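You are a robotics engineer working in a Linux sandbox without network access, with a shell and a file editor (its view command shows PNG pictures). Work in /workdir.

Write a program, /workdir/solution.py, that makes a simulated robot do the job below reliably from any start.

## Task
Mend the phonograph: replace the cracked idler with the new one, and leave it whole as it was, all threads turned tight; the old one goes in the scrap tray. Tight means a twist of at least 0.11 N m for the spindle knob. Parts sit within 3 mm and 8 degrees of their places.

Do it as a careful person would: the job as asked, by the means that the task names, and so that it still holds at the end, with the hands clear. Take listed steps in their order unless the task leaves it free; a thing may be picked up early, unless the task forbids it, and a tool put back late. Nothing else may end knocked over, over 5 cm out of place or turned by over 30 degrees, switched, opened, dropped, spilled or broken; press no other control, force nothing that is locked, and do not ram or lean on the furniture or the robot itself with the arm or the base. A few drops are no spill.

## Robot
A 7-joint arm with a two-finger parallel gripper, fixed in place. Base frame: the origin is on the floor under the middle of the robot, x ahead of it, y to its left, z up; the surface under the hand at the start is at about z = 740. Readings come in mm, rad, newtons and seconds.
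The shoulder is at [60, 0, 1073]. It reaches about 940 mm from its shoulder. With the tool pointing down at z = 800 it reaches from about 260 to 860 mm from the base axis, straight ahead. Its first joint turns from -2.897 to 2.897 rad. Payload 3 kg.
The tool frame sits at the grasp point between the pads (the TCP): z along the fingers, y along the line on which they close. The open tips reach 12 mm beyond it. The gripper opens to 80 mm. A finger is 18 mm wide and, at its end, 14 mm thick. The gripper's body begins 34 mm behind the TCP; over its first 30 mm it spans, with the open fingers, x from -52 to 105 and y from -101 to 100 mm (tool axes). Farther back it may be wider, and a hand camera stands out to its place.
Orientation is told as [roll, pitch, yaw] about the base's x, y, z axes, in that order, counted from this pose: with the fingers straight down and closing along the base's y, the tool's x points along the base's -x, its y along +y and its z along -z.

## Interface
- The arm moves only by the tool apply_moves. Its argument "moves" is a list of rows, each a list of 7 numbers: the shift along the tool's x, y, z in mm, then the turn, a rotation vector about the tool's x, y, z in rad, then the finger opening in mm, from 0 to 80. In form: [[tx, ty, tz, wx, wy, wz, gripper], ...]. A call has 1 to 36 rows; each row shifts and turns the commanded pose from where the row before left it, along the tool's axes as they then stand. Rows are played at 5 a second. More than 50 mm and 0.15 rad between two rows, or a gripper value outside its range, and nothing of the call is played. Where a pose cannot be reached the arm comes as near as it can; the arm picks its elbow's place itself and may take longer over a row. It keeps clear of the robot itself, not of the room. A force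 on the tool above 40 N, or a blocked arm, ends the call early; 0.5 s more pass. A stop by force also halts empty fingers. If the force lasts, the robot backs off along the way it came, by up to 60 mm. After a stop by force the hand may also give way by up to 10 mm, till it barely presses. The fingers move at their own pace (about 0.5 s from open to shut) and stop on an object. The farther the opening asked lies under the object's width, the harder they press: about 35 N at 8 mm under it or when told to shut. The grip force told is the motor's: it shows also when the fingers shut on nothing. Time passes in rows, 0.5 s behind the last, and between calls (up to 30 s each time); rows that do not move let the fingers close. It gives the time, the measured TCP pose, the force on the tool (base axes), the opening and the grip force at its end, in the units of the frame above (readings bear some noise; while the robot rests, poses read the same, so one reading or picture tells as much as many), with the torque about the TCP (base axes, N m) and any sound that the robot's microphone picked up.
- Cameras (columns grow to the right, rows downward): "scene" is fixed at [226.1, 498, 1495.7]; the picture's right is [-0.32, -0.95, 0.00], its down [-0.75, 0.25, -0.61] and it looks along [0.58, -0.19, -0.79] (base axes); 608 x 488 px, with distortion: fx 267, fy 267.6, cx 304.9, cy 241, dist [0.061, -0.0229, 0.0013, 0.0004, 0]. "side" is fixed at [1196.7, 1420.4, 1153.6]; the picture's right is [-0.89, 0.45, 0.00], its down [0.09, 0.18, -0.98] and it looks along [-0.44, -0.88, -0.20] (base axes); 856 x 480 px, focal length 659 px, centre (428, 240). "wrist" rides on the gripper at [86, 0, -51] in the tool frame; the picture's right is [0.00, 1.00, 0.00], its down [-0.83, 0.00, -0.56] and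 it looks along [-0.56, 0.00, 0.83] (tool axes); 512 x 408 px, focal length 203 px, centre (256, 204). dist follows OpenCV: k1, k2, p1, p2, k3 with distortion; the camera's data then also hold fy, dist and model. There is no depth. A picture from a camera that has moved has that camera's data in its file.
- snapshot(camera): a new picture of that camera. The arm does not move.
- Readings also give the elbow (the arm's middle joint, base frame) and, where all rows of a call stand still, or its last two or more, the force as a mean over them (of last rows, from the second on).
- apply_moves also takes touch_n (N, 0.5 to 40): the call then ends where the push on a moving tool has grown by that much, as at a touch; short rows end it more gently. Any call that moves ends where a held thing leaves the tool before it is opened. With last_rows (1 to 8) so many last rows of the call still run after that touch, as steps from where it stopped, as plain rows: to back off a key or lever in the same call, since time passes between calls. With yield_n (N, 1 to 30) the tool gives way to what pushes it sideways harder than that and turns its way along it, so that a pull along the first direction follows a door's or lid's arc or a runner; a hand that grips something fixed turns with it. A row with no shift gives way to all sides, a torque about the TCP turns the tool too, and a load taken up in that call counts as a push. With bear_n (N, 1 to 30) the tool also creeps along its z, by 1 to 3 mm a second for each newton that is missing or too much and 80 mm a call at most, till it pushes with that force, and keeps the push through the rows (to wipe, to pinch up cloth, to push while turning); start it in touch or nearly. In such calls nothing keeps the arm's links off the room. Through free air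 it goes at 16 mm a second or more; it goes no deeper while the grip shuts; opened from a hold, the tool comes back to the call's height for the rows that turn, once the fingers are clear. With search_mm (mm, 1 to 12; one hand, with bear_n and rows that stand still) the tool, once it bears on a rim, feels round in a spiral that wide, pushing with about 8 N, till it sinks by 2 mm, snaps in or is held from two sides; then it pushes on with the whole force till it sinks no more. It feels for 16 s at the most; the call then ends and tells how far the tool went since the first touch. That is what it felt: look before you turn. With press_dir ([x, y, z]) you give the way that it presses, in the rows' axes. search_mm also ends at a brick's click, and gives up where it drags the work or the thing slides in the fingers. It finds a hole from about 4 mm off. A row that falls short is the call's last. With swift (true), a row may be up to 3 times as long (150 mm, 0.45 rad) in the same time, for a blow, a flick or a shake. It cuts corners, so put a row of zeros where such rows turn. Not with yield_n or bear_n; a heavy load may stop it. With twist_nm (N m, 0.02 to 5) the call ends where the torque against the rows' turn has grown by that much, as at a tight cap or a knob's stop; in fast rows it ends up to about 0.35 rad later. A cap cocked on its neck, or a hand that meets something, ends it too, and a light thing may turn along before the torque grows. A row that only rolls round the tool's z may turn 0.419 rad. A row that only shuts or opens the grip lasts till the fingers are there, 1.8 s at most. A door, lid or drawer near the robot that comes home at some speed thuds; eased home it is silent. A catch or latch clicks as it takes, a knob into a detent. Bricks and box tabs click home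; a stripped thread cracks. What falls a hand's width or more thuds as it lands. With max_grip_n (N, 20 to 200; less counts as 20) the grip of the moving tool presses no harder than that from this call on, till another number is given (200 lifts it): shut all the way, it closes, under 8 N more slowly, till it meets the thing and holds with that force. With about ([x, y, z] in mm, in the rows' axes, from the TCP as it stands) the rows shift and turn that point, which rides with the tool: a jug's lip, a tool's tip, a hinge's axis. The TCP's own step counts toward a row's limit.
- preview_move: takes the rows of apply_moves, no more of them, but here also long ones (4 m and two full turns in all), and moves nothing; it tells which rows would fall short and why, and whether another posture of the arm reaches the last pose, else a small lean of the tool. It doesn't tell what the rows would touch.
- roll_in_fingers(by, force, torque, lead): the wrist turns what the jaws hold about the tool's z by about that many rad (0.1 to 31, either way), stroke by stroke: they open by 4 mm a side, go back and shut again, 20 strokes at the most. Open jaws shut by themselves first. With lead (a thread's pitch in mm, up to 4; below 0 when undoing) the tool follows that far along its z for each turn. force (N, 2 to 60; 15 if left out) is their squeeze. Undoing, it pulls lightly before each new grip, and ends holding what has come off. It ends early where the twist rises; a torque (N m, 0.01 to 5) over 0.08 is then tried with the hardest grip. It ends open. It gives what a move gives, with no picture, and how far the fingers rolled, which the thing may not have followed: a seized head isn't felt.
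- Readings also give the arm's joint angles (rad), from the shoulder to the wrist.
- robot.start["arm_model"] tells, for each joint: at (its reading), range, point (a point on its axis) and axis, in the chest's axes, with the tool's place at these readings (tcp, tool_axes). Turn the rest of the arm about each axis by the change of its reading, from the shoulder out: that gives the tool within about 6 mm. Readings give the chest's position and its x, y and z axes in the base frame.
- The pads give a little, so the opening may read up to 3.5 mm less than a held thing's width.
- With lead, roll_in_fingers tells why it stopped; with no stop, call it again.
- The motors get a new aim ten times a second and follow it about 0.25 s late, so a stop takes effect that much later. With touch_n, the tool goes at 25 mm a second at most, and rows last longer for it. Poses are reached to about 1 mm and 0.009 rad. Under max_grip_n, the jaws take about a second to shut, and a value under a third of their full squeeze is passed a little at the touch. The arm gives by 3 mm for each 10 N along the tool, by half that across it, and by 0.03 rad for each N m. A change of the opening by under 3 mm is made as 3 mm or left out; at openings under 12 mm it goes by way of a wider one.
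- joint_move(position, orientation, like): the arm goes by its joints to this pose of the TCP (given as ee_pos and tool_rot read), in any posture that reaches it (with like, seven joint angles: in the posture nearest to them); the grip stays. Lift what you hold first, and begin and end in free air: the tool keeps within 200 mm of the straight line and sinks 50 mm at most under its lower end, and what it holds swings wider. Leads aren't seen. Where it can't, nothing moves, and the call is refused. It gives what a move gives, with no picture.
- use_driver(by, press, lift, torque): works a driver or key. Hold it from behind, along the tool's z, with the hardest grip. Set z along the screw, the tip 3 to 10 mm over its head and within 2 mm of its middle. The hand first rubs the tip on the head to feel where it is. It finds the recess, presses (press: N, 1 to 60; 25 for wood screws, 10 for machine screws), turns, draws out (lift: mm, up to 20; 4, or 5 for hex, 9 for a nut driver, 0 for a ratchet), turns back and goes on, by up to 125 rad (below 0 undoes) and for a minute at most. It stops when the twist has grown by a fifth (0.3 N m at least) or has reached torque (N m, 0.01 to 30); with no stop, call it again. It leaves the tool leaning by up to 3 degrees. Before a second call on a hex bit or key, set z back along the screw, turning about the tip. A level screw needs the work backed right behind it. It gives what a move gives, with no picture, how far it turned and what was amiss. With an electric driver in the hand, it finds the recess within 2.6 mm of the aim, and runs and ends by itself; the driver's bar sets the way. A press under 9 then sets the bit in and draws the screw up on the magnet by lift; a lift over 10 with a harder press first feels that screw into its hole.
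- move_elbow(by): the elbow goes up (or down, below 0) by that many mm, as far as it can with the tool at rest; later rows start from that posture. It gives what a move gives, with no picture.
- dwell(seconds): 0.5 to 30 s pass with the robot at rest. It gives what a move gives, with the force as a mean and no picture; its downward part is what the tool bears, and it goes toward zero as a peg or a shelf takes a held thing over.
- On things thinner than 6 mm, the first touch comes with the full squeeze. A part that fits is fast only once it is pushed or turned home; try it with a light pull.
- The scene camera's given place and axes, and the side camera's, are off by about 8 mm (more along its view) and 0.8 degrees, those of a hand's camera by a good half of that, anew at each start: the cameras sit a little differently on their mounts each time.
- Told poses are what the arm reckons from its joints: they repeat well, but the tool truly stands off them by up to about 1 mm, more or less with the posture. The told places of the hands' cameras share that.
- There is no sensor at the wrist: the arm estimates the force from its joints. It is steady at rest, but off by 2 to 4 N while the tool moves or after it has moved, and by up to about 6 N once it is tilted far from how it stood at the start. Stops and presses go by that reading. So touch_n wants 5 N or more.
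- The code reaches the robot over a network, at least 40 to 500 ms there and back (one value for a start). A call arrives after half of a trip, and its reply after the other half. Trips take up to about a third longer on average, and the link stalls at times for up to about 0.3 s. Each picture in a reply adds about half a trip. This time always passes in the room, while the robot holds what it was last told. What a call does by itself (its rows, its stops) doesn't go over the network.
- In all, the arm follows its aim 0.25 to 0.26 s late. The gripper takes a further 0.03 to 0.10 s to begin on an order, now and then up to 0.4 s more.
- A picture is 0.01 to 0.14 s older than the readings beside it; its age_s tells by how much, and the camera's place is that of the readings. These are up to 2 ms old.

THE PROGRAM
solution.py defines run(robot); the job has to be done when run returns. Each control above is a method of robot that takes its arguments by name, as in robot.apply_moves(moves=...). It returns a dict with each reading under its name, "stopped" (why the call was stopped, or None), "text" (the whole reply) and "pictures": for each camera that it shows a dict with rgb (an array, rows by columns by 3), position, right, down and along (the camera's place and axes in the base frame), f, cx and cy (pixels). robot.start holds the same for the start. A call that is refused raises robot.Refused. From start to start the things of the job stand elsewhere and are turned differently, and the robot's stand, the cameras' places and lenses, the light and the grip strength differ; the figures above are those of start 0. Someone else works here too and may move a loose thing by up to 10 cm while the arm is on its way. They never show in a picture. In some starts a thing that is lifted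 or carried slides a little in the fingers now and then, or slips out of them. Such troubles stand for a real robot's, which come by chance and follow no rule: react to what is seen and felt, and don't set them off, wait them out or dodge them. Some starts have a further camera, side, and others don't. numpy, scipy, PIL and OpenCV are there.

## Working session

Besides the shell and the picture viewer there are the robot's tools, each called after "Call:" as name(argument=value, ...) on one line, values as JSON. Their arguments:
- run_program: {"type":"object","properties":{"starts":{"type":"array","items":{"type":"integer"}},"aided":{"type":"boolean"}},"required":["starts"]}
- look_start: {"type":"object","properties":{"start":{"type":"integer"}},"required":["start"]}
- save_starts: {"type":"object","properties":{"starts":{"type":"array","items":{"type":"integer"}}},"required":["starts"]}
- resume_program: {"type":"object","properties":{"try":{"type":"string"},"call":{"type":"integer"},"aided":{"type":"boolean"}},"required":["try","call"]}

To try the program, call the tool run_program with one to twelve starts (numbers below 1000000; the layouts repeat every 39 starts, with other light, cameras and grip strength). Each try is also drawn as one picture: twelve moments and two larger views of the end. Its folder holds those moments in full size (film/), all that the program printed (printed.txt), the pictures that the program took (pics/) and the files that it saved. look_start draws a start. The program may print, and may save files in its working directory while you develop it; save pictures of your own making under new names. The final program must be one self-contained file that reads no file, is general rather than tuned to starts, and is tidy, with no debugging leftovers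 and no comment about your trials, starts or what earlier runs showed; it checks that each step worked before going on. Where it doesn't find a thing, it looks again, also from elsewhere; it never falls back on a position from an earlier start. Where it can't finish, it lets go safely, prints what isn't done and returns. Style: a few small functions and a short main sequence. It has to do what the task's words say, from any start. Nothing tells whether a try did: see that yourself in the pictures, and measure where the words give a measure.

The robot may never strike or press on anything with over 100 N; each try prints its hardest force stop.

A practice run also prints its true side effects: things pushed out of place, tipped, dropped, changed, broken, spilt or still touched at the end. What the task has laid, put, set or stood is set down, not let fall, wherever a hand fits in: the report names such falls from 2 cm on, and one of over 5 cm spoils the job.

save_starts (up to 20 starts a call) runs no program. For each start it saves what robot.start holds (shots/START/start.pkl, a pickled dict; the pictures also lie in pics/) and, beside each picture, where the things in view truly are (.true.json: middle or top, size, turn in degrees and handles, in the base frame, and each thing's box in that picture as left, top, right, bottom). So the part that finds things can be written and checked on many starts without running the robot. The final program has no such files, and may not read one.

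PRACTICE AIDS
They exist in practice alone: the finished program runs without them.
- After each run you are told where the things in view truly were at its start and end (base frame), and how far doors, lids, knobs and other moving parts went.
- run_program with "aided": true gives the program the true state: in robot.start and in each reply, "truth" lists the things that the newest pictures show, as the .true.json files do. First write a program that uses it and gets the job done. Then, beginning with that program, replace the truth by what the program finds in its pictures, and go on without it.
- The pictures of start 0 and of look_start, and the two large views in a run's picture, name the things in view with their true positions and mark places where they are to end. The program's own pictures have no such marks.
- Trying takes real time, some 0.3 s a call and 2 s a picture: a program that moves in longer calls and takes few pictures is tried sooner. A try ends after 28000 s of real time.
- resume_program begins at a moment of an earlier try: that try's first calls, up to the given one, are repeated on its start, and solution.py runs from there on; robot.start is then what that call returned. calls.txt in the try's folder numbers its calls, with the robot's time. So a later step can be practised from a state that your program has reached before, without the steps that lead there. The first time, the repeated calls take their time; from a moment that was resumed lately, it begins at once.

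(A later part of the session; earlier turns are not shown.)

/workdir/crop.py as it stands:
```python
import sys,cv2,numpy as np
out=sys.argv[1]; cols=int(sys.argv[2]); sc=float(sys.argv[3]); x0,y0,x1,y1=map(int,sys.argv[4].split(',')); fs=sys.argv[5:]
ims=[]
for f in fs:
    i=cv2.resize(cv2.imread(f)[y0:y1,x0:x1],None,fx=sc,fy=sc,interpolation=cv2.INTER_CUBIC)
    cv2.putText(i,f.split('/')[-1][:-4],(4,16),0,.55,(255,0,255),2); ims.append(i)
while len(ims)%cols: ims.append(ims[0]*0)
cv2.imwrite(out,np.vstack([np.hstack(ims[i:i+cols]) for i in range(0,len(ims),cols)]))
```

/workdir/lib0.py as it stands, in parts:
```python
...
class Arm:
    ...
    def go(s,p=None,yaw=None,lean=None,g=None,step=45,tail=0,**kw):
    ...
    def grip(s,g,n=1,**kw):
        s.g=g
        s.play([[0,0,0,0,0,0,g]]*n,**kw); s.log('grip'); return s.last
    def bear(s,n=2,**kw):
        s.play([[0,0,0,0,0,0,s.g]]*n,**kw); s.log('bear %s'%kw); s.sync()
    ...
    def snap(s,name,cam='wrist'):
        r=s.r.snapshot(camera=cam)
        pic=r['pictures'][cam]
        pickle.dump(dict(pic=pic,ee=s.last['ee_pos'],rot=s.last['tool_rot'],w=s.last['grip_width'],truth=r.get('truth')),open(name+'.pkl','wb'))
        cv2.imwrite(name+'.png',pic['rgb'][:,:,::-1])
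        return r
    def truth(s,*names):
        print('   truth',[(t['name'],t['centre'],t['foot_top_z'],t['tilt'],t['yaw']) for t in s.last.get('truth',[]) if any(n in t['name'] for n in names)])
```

View /workdir/pics/a.png

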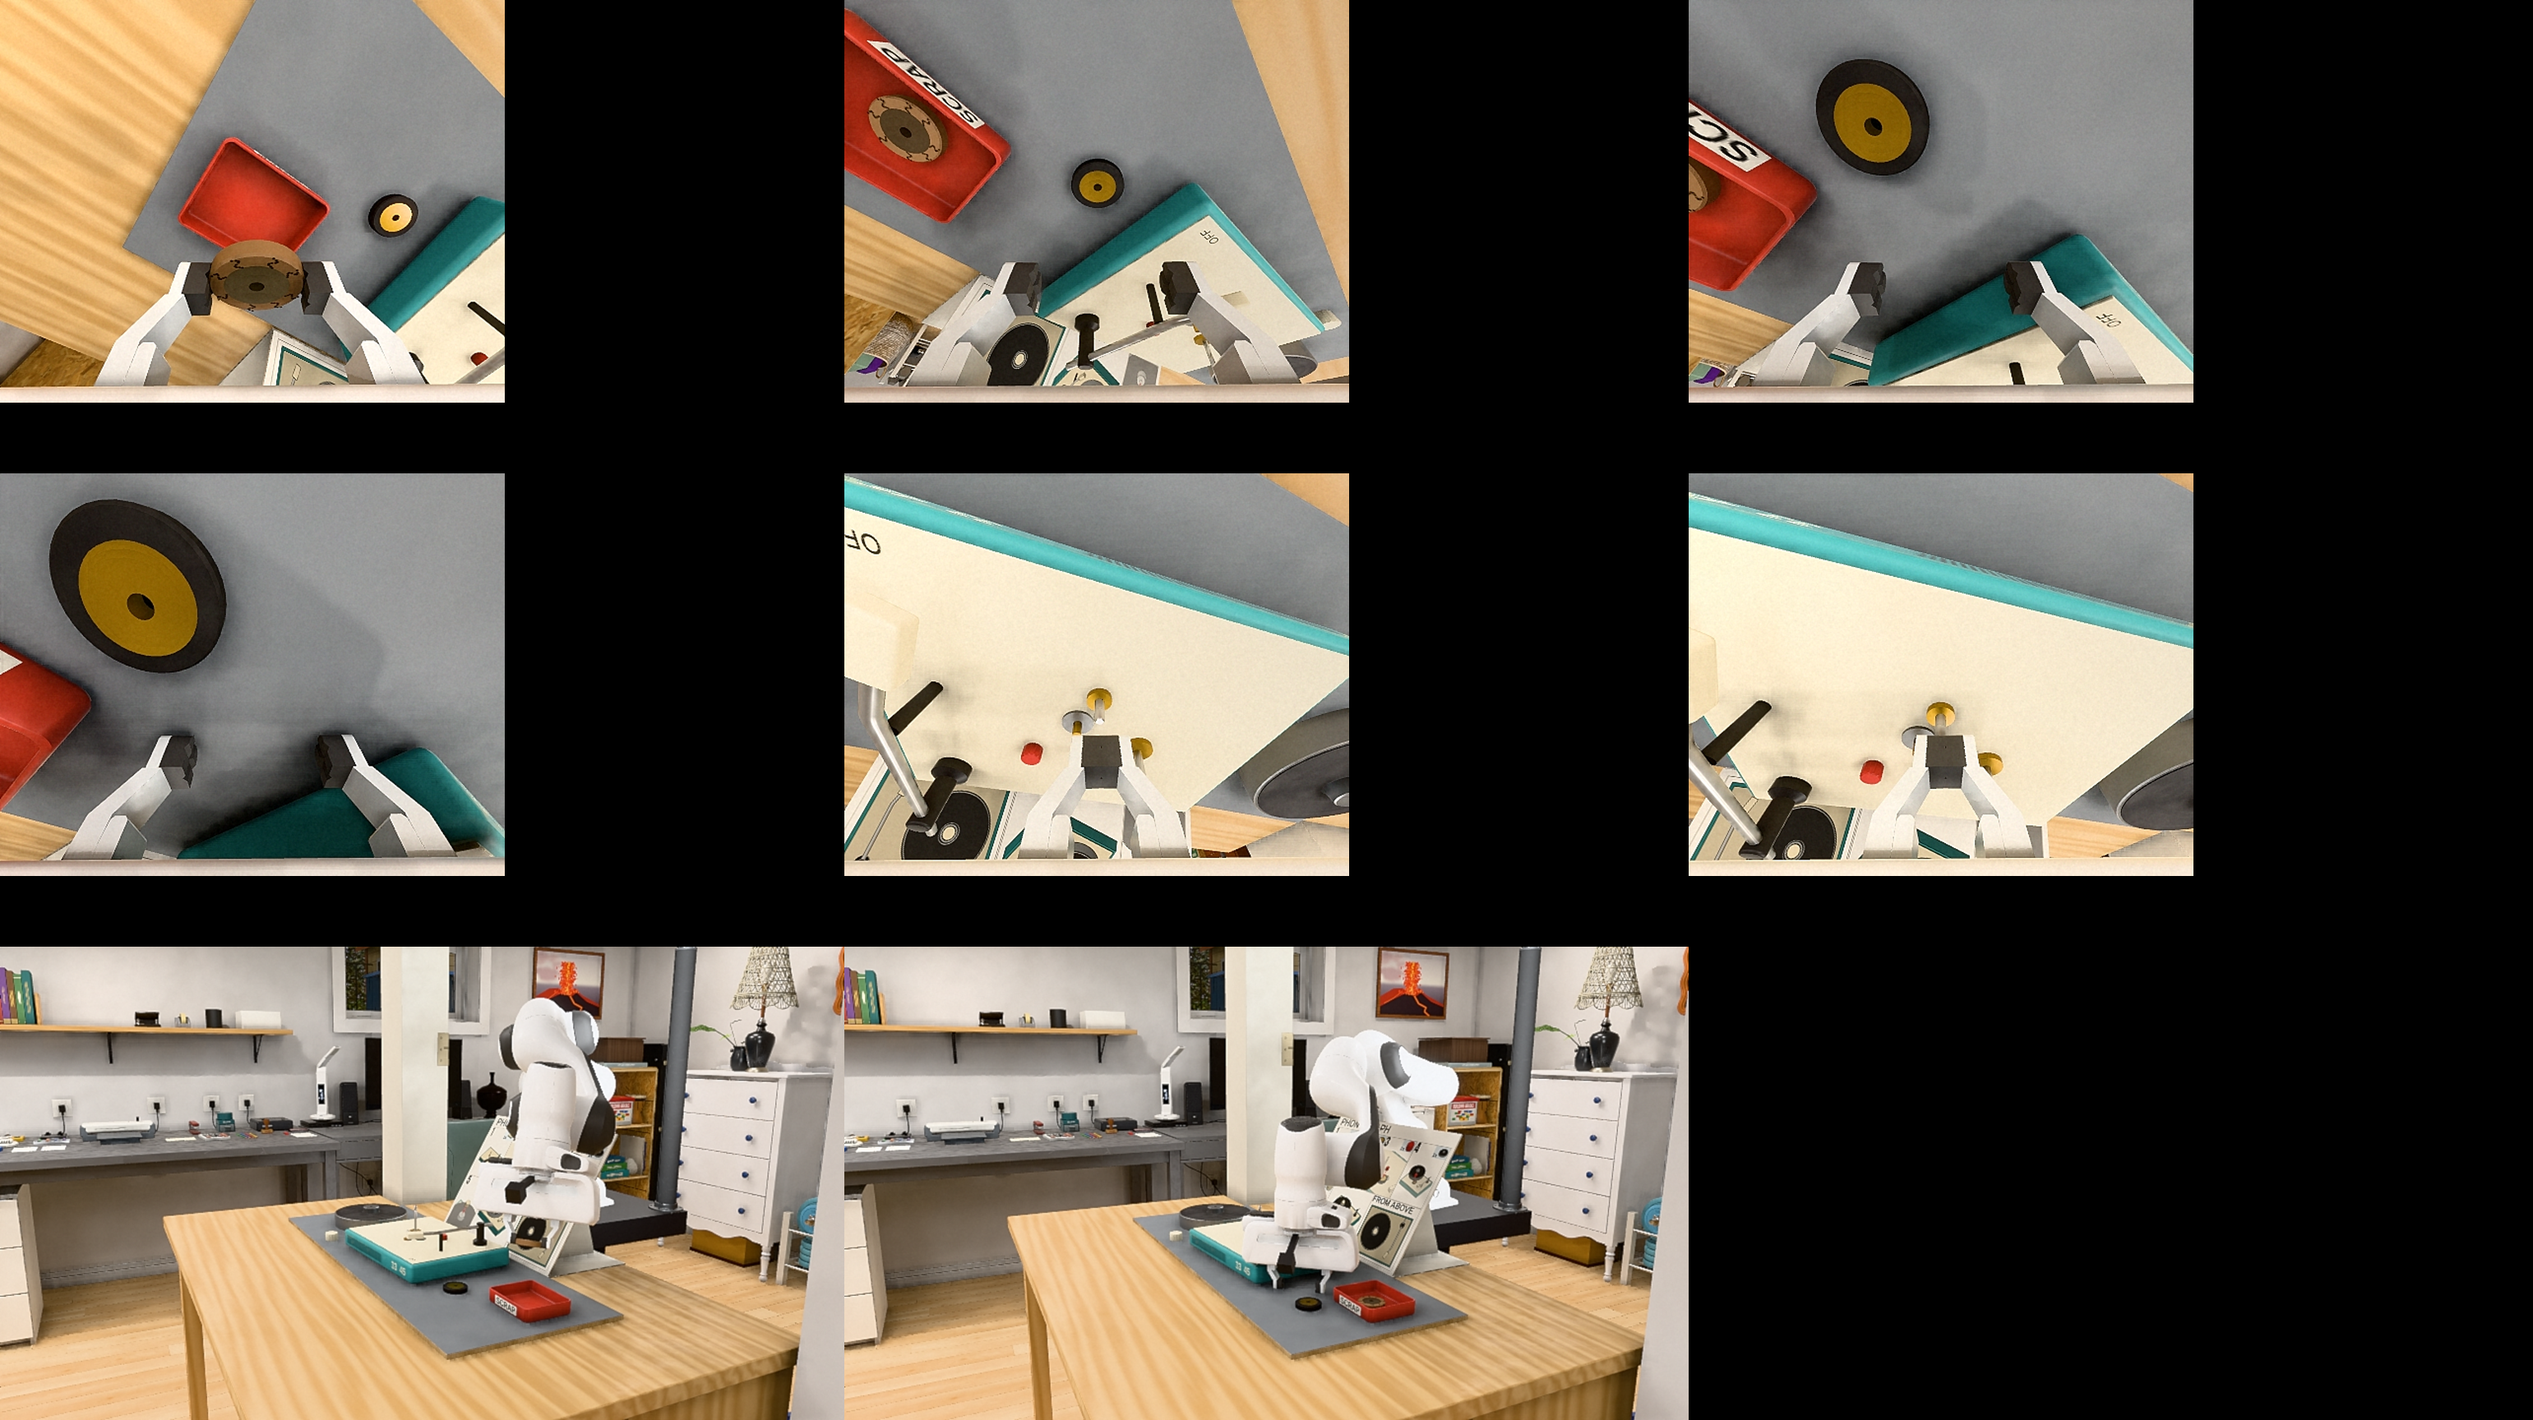

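```bash
cd /workdir; sed -n 97,101p runs/008_start0/calls.txt; cat lib0.py > solution.py; cat >> solution.py <<'E'
def run(robot):
    a=Arm(robot); a.g=60
    Y=np.radians(200); P=np.array([666.3,289.0,0])
    a.go([690.3,557.8,800],np.radians(222),0.38)
    a.snap('c2')
    a.go([690.3,557.8,780])
    a.go(np.array([690.3,557.8,751.5])+[-np.cos(np.radians(42))*4,-np.sin(np.radians(42))*4,13],step=5,touch_n=8)
    a.snap('c3')
    a.grip(0)
    a.go(a.c+100*Z)
    a.snap('c4'); a.truth('new')
    D=np.array([580,190,0])
    a.go(D+865*Z,np.radians(184))
    a.go(D+820*Z)
    a.go(D+795*Z,step=4,touch_n=5)
    a.grip(58)
    a.go(D+[4,0,835],lean=0)
    a.snap('c5'); a.truth('new')
    t=[t for t in a.last['truth'] if t['name']=='new idler'][0]
    D=np.array(t['centre'])*[1,1,0]+[-0.6,0.9,0]
    a.go(D+802.5*Z,step=10,tail=1)
    a.snap('c6')
    a.grip(0)
    a.go(D+862*Z)
    a.go(P+862*Z,Y)
    a.go(P+835*Z)
    a.snap('c7'); a.truth('new')
    for dx,dy in ((0,0),(1,0),(0,1),(-1.5,0),(0,-2),(2.5,0)):
        a.go(P+[dx,dy,826])
        a.go(P+[dx,dy,803],step=4,touch_n=6)
        a.go(a.c*[1,1,0]+826*Z)
    a.go(P+[2,2,826])
    a.go(P+[2,2,803],step=4,touch_n=6)
    a.bear(bear_n=10,search_mm=4)
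    a.snap('c8'); a.truth('idler')
E
```

```text
97 284.6 s apply_moves
98 284.9 s snapshot
99 286.1 s apply_moves
100 286.4 s snapshot
101 288.4 s apply_moves
```

Call:
resume_program(try="008_start0", call=99, aided=true)

```text
start 0: the program ran to its end; ended at 340 s after 43 calls; force stops 0; side effects: rp idler is still touched; picture: runs/009_start0/film.png
truly, at the start (base frame, mm): phonograph case middle [630.0, 284.0, 797.0], turned 94.0 degrees; new idler middle [667.0, 485.0, 753.0], turned 90.0 degrees; phonograph platter middle [628.0, 243.0, 814.0], turned 94.0 degrees; spindle knob middle [628.0, 243.0, 844.0], turned 94.0 degrees; scrap tray top [597.0, 605.0, 753.0], turned 90.0 degrees; phonograph leaflet middle [372.0, 275.0, 873.0], turned 90.0 degrees; project board middle [637.0, 275.0, 744.0], turned 90.0 degrees
truly, at the end (base frame, mm): phonograph case middle [630.0, 283.0, 797.0], turned 94.0 degrees; new idler middle [666.0, 288.0, 797.0], turned 63.0 degrees; phonograph platter middle [630.0, -1.0, 770.0], turned 94.0 degrees; idler cap middle [601.0, 319.0, 794.0], turned 94.0 degrees; spindle knob middle [760.0, 90.0, 757.0], turned -83.0 degrees; cracked idler middle [603.0, 607.0, 757.0], turned 109.0 degrees; scrap tray top [597.0, 605.0, 753.0], turned 90.0 degrees; project board middle [637.0, 275.0, 744.0], turned 90.0 degrees; phonograph leaflet middle [363.0, 273.0, 873.0], turned 89.0 degrees; scrap tray middle [597.0, 605.0, 761.0], turned 90.0 degrees
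 q [0.12, 0.37, -2.83] el [ 323   61 1257] 
go [664.8 289.  803. ] 3.49 t 324.4 p [665.7, 289.5, 805.8] r [0.004, 0.003, -2.793] F [2.9, 2.2, 2.5] M [-0.29, 0.06, 0.03] w 42.0 35.6 q [0.13, 0.36, -2.82] el [ 330   63 1245] 
go [664.8 289.  826. ] 3.49 t 325.5 p [664.7, 289.4, 826.3] r [0.003, 0.0, -2.795] F [-1.4, 1.7, -1.0] M [-0.27, -0.09, -0.08] w 42.0 35.0 q [0.11, 0.38, -2.82] el [ 323   60 1256] 
go [666.3 287.  826. ] 3.49 t 326.4 p [666.7, 287.4, 826.7] r [0.003, 0.0, -2.795] F [-0.7, 0.9, -1.1] M [-0.23, 0.02, 0.1] w 42.0 35.5 q [0.11, 0.38, -2.83] el [ 324   60 1256] 
go [666.3 287.  803. ] 3.49 t 327.9 p [666.7, 287.5, 821.8] r [0.003, 0.0, -2.795] F [-1.4, -0.8, -0.2] M [-0.06, 0.06, 0.07] w 42.0 35.0 q [0.11, 0.37, -2.82] el [ 326   60 1253] ['stopped in row 4: TOUCH']
go [666.3 287.  826. ] 3.49 t 328.9 p [666.6, 287.4, 825.6] r [0.003, 0.0, -2.795] F [-0.8, 0.9, -1.5] M [-0.17, 0.04, -0.06] w 42.0 35.1 q [0.11, 0.38, -2.83] el [ 324   59 1255] 
go [668.8 289.  826. ] 3.49 t 329.8 p [668.4, 289.3, 825.3] r [0.003, 0.0, -2.795] F [-0.8, 0.9, -1.6] M [-0.23, -0.01, 0.04] w 42.0 35.1 q [0.11, 0.38, -2.83] el [ 326   61 1253] 
go [668.8 289.  803. ] 3.49 t 331.2 p [668.3, 289.2, 821.5] r [0.003, 0.0, -2.795] F [-1.5, 1.3, -0.2] M [-0.3, -0.05, 0.08] w 42.0 34.8 q [0.11, 0.38, -2.82] el [ 327   61 1251] ['stopped in row 3: TOUCH']
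go [668.8 289.  826. ] 3.49 t 332.1 p [668.2, 289.3, 825.5] r [0.003, 0.0, -2.795] F [-0.7, 1.3, -1.6] M [-0.21, 0.16, -0.09] w 42.0 34.5 q [0.11, 0.38, -2.82] el [ 325   60 1254] 
go [668.3 291.  826. ] 3.49 t 333.1 p [668.0, 291.6, 825.1] r [0.003, 0.0, -2.795] F [0.3, 2.2, -0.9] M [-0.39, 0.01, 0.13] w 42.0 34.9 q [0.12, 0.38, -2.82] el [ 326   61 1253] 
go [668.3 291.  803. ] 3.49 t 334.5 p [668.1, 291.5, 821.8] r [0.003, 0.0, -2.795] F [-2.6, 0.2, 5.1] M [-0.25, 0.06, 0.17] w 42.0 35.4 q [0.12, 0.38, -2.82] el [ 327   61 1251] ['stopped in row 3: TOUCH']
bear {'bear_n': 10, 'search_mm': 4} t 339.3 p [665.8, 289.7, 805.5] r [0.003, 0.0, -2.795] F [-1.42, 1.06, 6.09] M [-0.37, -0.16, -0.09] w 42.0 35.1 q [0.12, 0.37, -2.81] el [ 331   62 1244] ['the tool went since the first touch: [-2.4, -1.7, -16.0]', 'stopped in row 2: it sank and bears again, or is held from two sides; the commanded pose is now the measured one']
   truth [('new idler', [666.0, 288.0, 797.0], [793.0, 802.0], 0, 63.0), ('idler cap', [601.0, 319.0, 794.0], [789.0, 799.0], 0, 94.0), ('cracked idler', [603.0, 607.0, 757.0], [753.0, 762.0], 0, 109.0)]
```

```bash
cd /workdir; R=$(ls -d runs/* | tail -1); cut -c1-300 $R/printed.txt | sed 's/ q \[.*el \[[^]]*\]//'; rm -f pics/a.png; python3 crop.py pics/a.png 4 2.4 156,140,356,340 $R/c?.png; tail -3 $R/calls.txt
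```

```text
go [690.3 557.8 800. ] 3.87 t 287.3 p [690.0, 557.2, 801.5] r [0.003, 0.379, -2.405] F [0.0, 0.8, -0.6] M [-0.19, -0.05, -0.12] w 59.5 0.1 
go [690.3 557.8 780. ] 3.87 t 288.7 p [689.9, 558.0, 779.9] r [0.002, 0.379, -2.403] F [-0.1, 0.5, -0.4] M [-0.2, 0.14, -0.04] w 59.5 0.1 
go [687.3 555.1 764.5] 3.87 t 290.3 p [686.8, 554.8, 764.6] r [0.002, 0.38, -2.403] F [-2.3, 2.6, 0.7] M [-0.25, -0.14, -0.07] w 59.5 0.0 
grip t 292.2 p [686.7, 554.8, 764.6] r [0.002, 0.379, -2.403] F [-2.35, 2.64, 0.85] M [-0.29, -0.11, -0.05] w 41.9 35.4 
go [687.3 555.1 864.5] 3.87 t 293.7 p [686.3, 554.8, 864.7] r [0.002, 0.379, -2.403] F [-1.2, 1.0, -1.0] M [-0.13, 0.09, -0.14] w 41.9 35.0 
   truth [('new idler', [691.0, 557.0, 853.0], [849.0, 858.0], 0, 85.0)]
go [580. 190. 865.] 3.21 t 296.8 p [580.3, 189.6, 864.7] r [0.002, 0.38, -3.072] F [-0.7, 1.0, -0.4] M [-0.1, 0.01, 0.0] w 41.9 35.3 
go [580. 190. 820.] 3.21 t 297.7 p [580.8, 189.3, 821.0] r [0.0, 0.382, -3.072] F [-0.9, -0.7, 0.9] M [-0.05, -0.1, 0.04] w 41.9 35.0 
go [580. 190. 795.] 3.21 t 299.8 p [580.1, 189.6, 804.2] r [0.0, 0.379, -3.072] F [-3.1, -0.5, 3.6] M [-0.03, 0.01, 0.1] w 41.9 34.5 ['the forearm leant on something, up to 13 N', 'stopped in row 7: TOUCH']
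grip t 301.0 p [580.1, 189.6, 804.1] r [0.0, 0.379, -3.072] F [-0.91, -0.5, 0.2] M [-0.02, 0.07, 0.11] w 57.9 0.1 
go [584. 190. 835.] 3.21 t 302.3 p [584.4, 190.1, 835.1] r [0.002, 0.0, -3.07] F [-0.3, 2.2, -2.0] M [-0.35, 0.1, -0.04] w 57.9 0.0 
   truth [('new idler', [586.0, 189.0, 793.0], [789.0, 798.0], 0, 47.0)]
go [585.4 189.9 802.5] 3.21 t 304.4 p [585.6, 189.8, 801.6] r [0.004, 0.002, -3.07] F [-0.4, 1.2, 0.2] M [-0.14, 0.09, 0.15] w 57.9 0.2 
grip t 306.3 p [585.5, 189.8, 801.8] r [0.002, 0.002, -3.07] F [-0.61, 1.32, 0.33] M [-0.15, 0.05, 0.2] w 42.0 35.1 
go [585.4 189.9 862. ] 3.21 t 307.6 p [585.6, 190.4, 861.8] r [0.004, 0.002, -3.07] F [-1.1, 1.9, -1.7] M [-0.23, -0.05, 0.03] w 42.0 35.0 
go [666.3 289.  862. ] 3.49 t 309.0 p [667.1, 289.3, 862.0] r [0.005, 0.0, -2.793] F [-0.7, 1.9, -2.3] M [-0.32, -0.05, -0.05] w 42.0 35.2 
go [666.3 289.  835. ] 3.49 t 309.9 p [667.1, 289.5, 835.5] r [0.005, 0.002, -2.793] F [-1.2, 1.2, 0.3] M [-0.19, -0.06, 0.11] w 42.0 35.2 
   truth [('new idler', [668.0, 288.0, 827.0], [822.0, 831.0], 0, 63.0)]
go [666.3 289.  826. ] 3.49 t 311.2 p [666.7, 289.1, 826.2] r [0.004, 0.0, -2.794] F [-0.1, 2.2, 0.5] M [-0.33, 0.14, -0.05] w 42.0 35.2 
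go [666.3 289.  803. ] 3.49 t 313.6 p [666.5, 289.5, 806.2] r [0.004, 0.0, -2.794] F [-2.2, 2.0, -0.7] M [-0.37, -0.05, 0.0] w 42.0 34.7 ['stopped in row 6: TOUCH']
go [666.3 289.  826. ] 3.49 t 314.5 p [666.6, 289.2, 825.5] r [0.004, 0.0, -2.794] F [0.1, 0.4, -0.8] M [-0.17, 0.12, 0.12] w 42.0 35.5 
go [667.3 289.  826. ] 3.49 t 315.4 p [667.6, 289.2, 825.6] r [0.004, 0.0, -2.794] F [-0.4, 0.6, -0.2] M [-0.25, -0.05, 0.0] w 42.0 35.1 
go [667.3 289.  803. ] 3.49 t 316.9 p [666.9, 289.3, 820.5] r [0.004, 0.0, -2.794] F [-0.8, 2.6, -1.4] M [-0.41, 0.2, -0.03] w 42.0 35.1 ['stopped in row 3: TOUCH']
go [667.3 289.  826. ] 3.49 t 317.8 p [667.7, 289.3, 826.5] r [0.004, 0.0, -2.794] F [-1.0, 0.9, -1.6] M [-0.14, -0.09, 0.03] w 42.0 34.9 
go [666.3 290.  826. ] 3.49 t 318.8 p [666.8, 289.7, 826.6] r [0.004, 0.0, -2.794] F [0.1, 0.2, -1.1] M [-0.07, 0.1, 0.02] w 42.0 35.1 
go [666.3 290.  803. ] 3.49 t 320.7 p [666.5, 290.3, 805.8] r [0.004, 0.0, -2.793] F [-3.1, -0.4, 2.5] M [-0.26, 0.03, -0.09] w 42.0 34.6 
go [666.3 290.  826. ] 3.49 t 321.6 p [666.1, 290.3, 825.9] r [0.004, 0.0, -2.794] F [-0.7, 1.9, -1.2] M [-0.32, 0.05, 0.14] w 42.0 34.8 
go [664.8 289.  826. ] 3.49 t 322.5 p [665.0, 289.5, 826.9] r [0.004, 0.0, -2.794] F [-0.1, 1.9, -0.9] M [-0.25, 0.16, 0.13] w 42.0 35.1 
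go [664.8 289.  803. ] 3.49 t 324.4 p [665.7, 289.5, 805.8] r [0.004, 0.003, -2.793] F [2.9, 2.2, 2.5] M [-0.29, 0.06, 0.03] w 42.0 35.6 
go [664.8 289.  826. ] 3.49 t 325.5 p [664.7, 289.4, 826.3] r [0.003, 0.0, -2.795] F [-1.4, 1.7, -1.0] M [-0.27, -0.09, -0.08] w 42.0 35.0 
go [666.3 287.  826. ] 3.49 t 326.4 p [666.7, 287.4, 826.7] r [0.003, 0.0, -2.795] F [-0.7, 0.9, -1.1] M [-0.23, 0.02, 0.1] w 42.0 35.5 
go [666.3 287.  803. ] 3.49 t 327.9 p [666.7, 287.5, 821.8] r [0.003, 0.0, -2.795] F [-1.4, -0.8, -0.2] M [-0.06, 0.06, 0.07] w 42.0 35.0 ['stopped in row 4: TOUCH']
go [666.3 287.  826. ] 3.49 t 328.9 p [666.6, 287.4, 825.6] r [0.003, 0.0, -2.795] F [-0.8, 0.9, -1.5] M [-0.17, 0.04, -0.06] w 42.0 35.1 
go [668.8 289.  826. ] 3.49 t 329.8 p [668.4, 289.3, 825.3] r [0.003, 0.0, -2.795] F [-0.8, 0.9, -1.6] M [-0.23, -0.01, 0.04] w 42.0 35.1 
go [668.8 289.  803. ] 3.49 t 331.2 p [668.3, 289.2, 821.5] r [0.003, 0.0, -2.795] F [-1.5, 1.3, -0.2] M [-0.3, -0.05, 0.08] w 42.0 34.8 ['stopped in row 3: TOUCH']
go [668.8 289.  826. ] 3.49 t 332.1 p [668.2, 289.3, 825.5] r [0.003, 0.0, -2.795] F [-0.7, 1.3, -1.6] M [-0.21, 0.16, -0.09] w 42.0 34.5 
go [668.3 291.  826. ] 3.49 t 333.1 p [668.0, 291.6, 825.1] r [0.003, 0.0, -2.795] F [0.3, 2.2, -0.9] M [-0.39, 0.01, 0.13] w 42.0 34.9 
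go [668.3 291.  803. ] 3.49 t 334.5 p [668.1, 291.5, 821.8] r [0.003, 0.0, -2.795] F [-2.6, 0.2, 5.1] M [-0.25, 0.06, 0.17] w 42.0 35.4 ['stopped in row 3: TOUCH']
bear {'bear_n': 10, 'search_mm': 4} t 339.3 p [665.8, 289.7, 805.5] r [0.003, 0.0, -2.795] F [-1.42, 1.06, 6.09] M [-0.37, -0.16, -0.09] w 42.0 35.1 ['the tool went since the first touch: [-2.4, -1.7, -16.0]', 'stopped in row 2: it sank and bears again, or i
   truth [('new idler', [666.0, 288.0, 797.0], [793.0, 802.0], 0, 63.0), ('idler cap', [601.0, 319.0, 794.0], [789.0, 799.0], 0, 94.0), ('cracked idler', [603.0, 607.0, 757.0], [753.0, 762.0], 0, 109.0)]
140 334.5 s apply_moves
141 339.3 s apply_moves
142 339.5 s snapshot
```

View /workdir/pics/a.png

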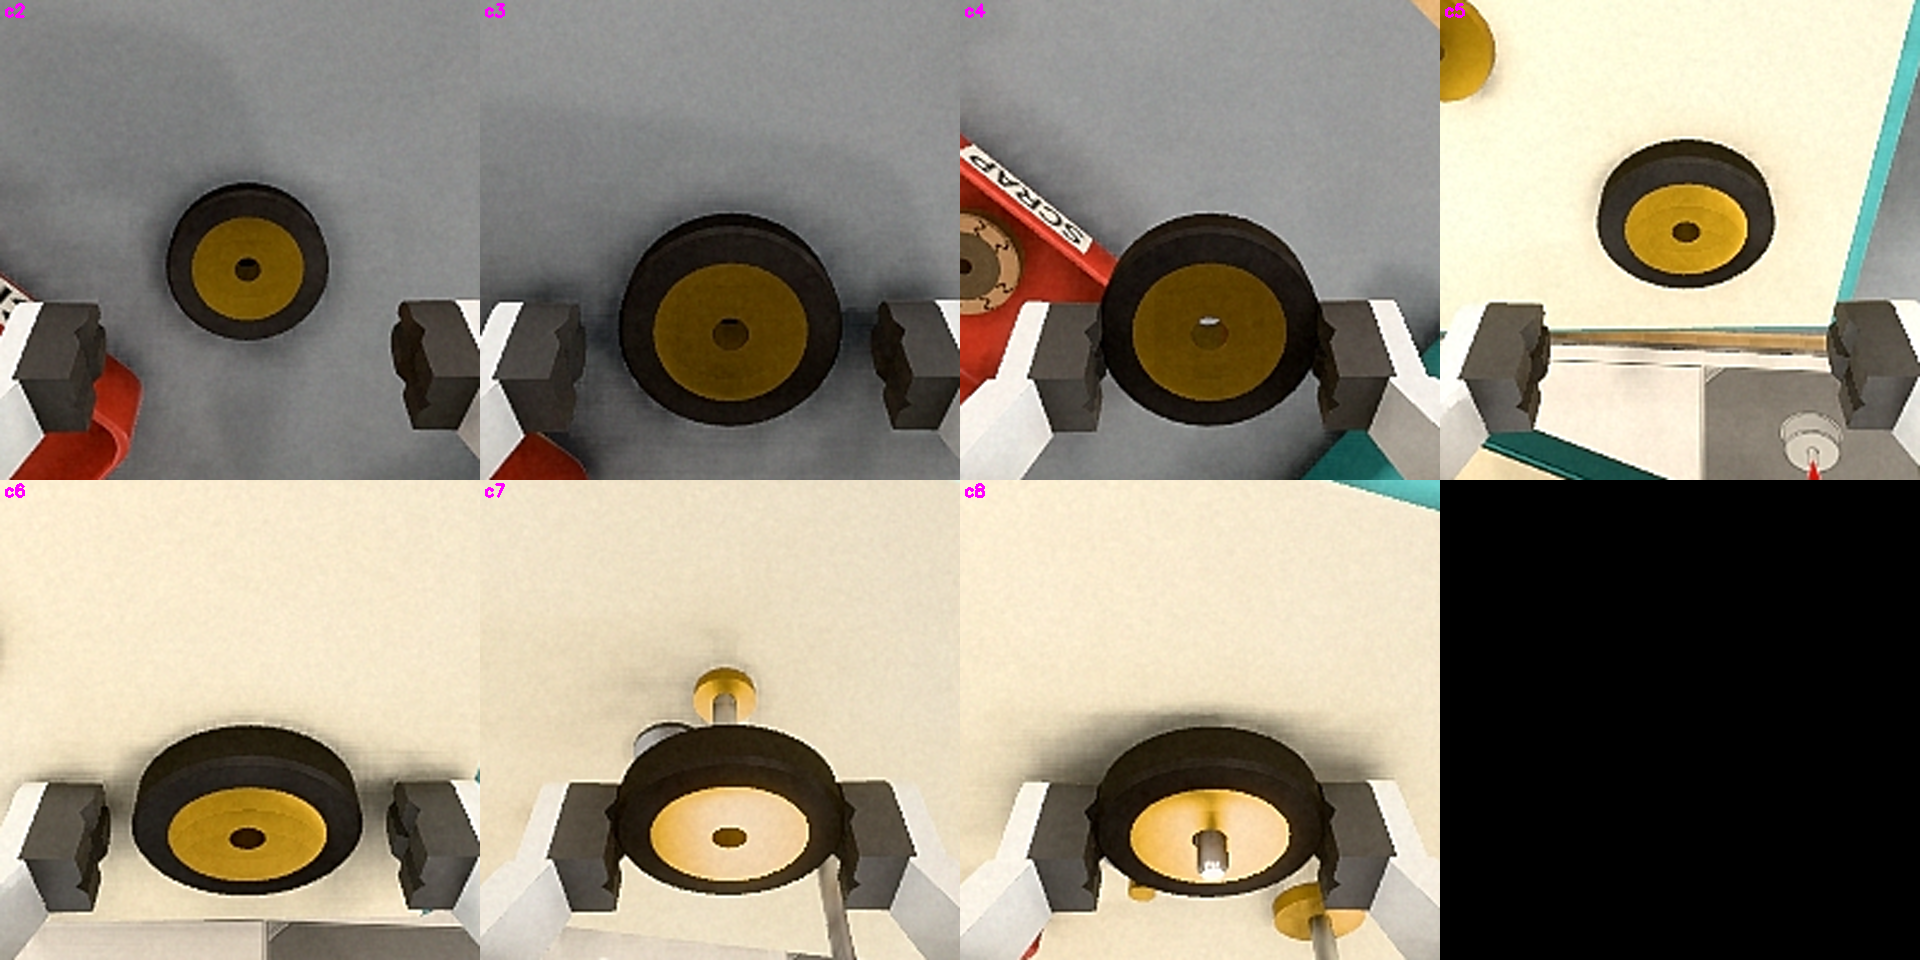

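```bash
cd /workdir && ls && cat lib0.py && cat cam.py && ls runs && nproc && free -g
```

```text
cal0.py
cam.py
crop.py
fix0.npy
lib0.py
mont.py
pics
runs
shots
solution.py
start0
tab.py
import numpy as np, cv2, pickle
from scipy.spatial.transform import Rotation as Rot
R0=np.diag([-1.,1.,-1.]); Z=np.array([0,0,1.])
def ori(a): return Rot.from_euler('xyz',a).as_matrix()@R0
class Arm:
    def __init__(s,robot):
        s.r=robot; s.last=robot.start; s.g=80.
        if 'ee_pos' not in s.last: s.last=robot.dwell(seconds=0.5)
        s.sync()
    @property
    def p(s): return np.array(s.last['ee_pos'],float)
    def sync(s):
        s.c=s.p; s.a=np.array(s.last['tool_rot'],float)
        guess=np.arctan2(s.c[1],s.c[0])-s.last['joint angles'][6]
        s.a[2]+=2*np.pi*np.round((guess-s.a[2])/(2*np.pi))
    def log(s,tag):
        l=s.last
        known=('clock','ee_pos','tool_rot','wrist_force','moment','grip_width','finger_force','joint a','elbow','joints allow','chest','mean force')
        print(tag,'t',l['clock'],'p',l['ee_pos'],'r',l['tool_rot'],'F',l.get('mean force',l['wrist_force']),'M',l['moment'],'w',l['grip_width'],l['finger_force'],'q',[round(l['joint angles'][i],2) for i in(0,2,6)],'el',np.round(l['elbow']).astype(int),[x.replace('the force on the tool changed by as much as was asked; the commanded pose now lies on the row\'s line, as far along as the tool got','TOUCH') for x in l['text'].split('\n') if not x.startswith(known)] or '')
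    def play(s,rows,**kw):
        s.last=s.r.apply_moves(moves=[[float(v) for v in r] for r in rows],**kw)
        return s.last['stopped']
    def go(s,p=None,yaw=None,lean=None,g=None,step=45,tail=0,**kw):
        if g is not None: s.g=g
        p=s.c if p is None else np.array(p,float)
        a0=s.a; a1=np.array([0,(a0[1] if abs(a0[1])>.04 else 0) if lean is None else lean,a0[2] if yaw is None else yaw]); rows=[]; c0=s.c
        n=int(max(1,np.ceil(np.linalg.norm(p-s.c)/step),np.ceil(np.linalg.norm(a1-a0)/.145)))
        for i in range(n):
            A=ori(a0+(a1-a0)*i/n); B=ori(a0+(a1-a0)*(i+1)/n)
            rows.append([*(A.T@(p-s.c)/n),*Rot.from_matrix(A.T@B).as_rotvec(),s.g])
        rows+=[[0,0,0,0,0,0,s.g]]*tail
        s.c,s.a=p,a1
        for i in range(0,len(rows),36):
            if s.play(rows[i:i+36],**kw): break
        st=s.last['stopped']
        if st and 'line' in st:
            d=p-c0; s.c=c0+d*np.clip((s.p-c0)@d/(d@d),0,1)
        elif st: s.sync()
        s.log('go %s %.2f'%(np.round(p,1),a1[2]))
        if st and not kw: raise RuntimeError(s.last['text'])
        return st
    def spin(s,by,step=.41,tail=0,**kw):
        n=int(np.ceil(abs(by)/step))
        st=s.play([[0,0,0,0,0,-by/n,s.g]]*n+[[0,0,0,0,0,0,s.g]]*tail,**kw); s.a=s.a+[0,0,by]
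        if st: s.sync()
        s.log('spin %.2f'%by); return st
    def grip(s,g,n=1,**kw):
        s.g=g
        s.play([[0,0,0,0,0,0,g]]*n,**kw); s.log('grip'); return s.last
    def bear(s,n=2,**kw):
        s.play([[0,0,0,0,0,0,s.g]]*n,**kw); s.log('bear %s'%kw); s.sync()
    def elbow(s,by):
        s.last=s.r.move_elbow(by=by); s.log('elbow')
    def snap(s,name,cam='wrist'):
        r=s.r.snapshot(camera=cam)
        pic=r['pictures'][cam]
        pickle.dump(dict(pic=pic,ee=s.last['ee_pos'],rot=s.last['tool_rot'],w=s.last['grip_width'],truth=r.get('truth')),open(name+'.pkl','wb'))
        cv2.imwrite(name+'.png',pic['rgb'][:,:,::-1])
        return r
    def truth(s,*names):
        print('   truth',[(t['name'],t['centre'],t['foot_top_z'],t['tilt'],t['yaw']) for t in s.last.get('truth',[]) if any(n in t['name'] for n in names)])
import numpy as np,cv2,pickle,json
from scipy.spatial.transform import Rotation as Rot
from scipy.optimize import least_squares
from scipy.ndimage import map_coordinates
class Cam:
    def __init__(s,pic,fix=np.zeros(6)):
        s.pic=pic; s.rgb=pic['rgb']; A=np.array([pic['right'],pic['down'],pic['along']],float).T
        U,_,V=np.linalg.svd(A); A=U@V
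        s.p=np.array(pic['position'])+A@fix[:3]; s.A=A@Rot.from_rotvec(fix[3:]).as_matrix()
        s.f=pic['f']; s.c=np.array([pic['cx'],pic['cy']])-0.5
    def px(s,P):
        q=(np.asarray(P,float)-s.p)@s.A; return q[...,:2]/q[...,2:]*s.f+s.c
    def ray(s,uv):
        n=(np.asarray(uv,float)-s.c)/s.f; return np.concatenate([n,np.ones_like(n[...,:1])],-1)@s.A.T
    def onz(s,uv,z):
        d=s.ray(uv); return s.p+d*((z-s.p[2])/d[...,2:])
def ring(c,r,n=120,a0=0,a1=2*np.pi):
    a=np.linspace(a0,a1,n,endpoint=False); return np.array(c,float)+r*np.stack([np.cos(a),np.sin(a),0*a],1)
def edges(cam,c,r,w=6,sign=1,n=120,chan=None,first=False):
    g=cv2.GaussianBlur((cam.rgb.astype(np.float32).mean(2) if chan is None else chan),(0,0),0.7)
    u=cam.px(ring(c,r,n)); t=np.roll(u,-1,0)-np.roll(u,1,0); nr=np.stack([t[:,1],-t[:,0]],1); nr/=np.linalg.norm(nr,axis=1)[:,None]
    if np.mean(np.sum(nr*(u-u.mean(0)),1))<0: nr=-nr
    s=np.arange(-w,w+.01,.25); P=u[:,None]+nr[:,None]*s[None,:,None]
    v=map_coordinates(g,[P[...,1],P[...,0]],order=1,mode='nearest'); d=np.gradient(v,axis=1)*4
    d=np.abs(d) if sign==0 else d*sign
    k=d.argmax(1); m=d.max(1); ok=(k>0)&(k<len(s)-1)&(m>3)
    return (u+nr*s[k][:,None])[ok]
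def load(f): return pickle.load(open(f+'.pkl','rb'))
def tri(cams,uvs):
    A=np.zeros((3,3));b=np.zeros(3)
    for c,u in zip(cams,uvs):
        d=c.ray(np.array(u,float)); d/=np.linalg.norm(d); M=np.eye(3)-np.outer(d,d); A+=M; b+=M@c.p
    return np.linalg.solve(A,b)
003_start0
004_start0
005_start0
006_start0
007_start0
008_start0
009_start0
2
               total        used        free      shared  buff/cache   available
Mem:               3           0           3           0           0           3
Swap:              0           0           0
```

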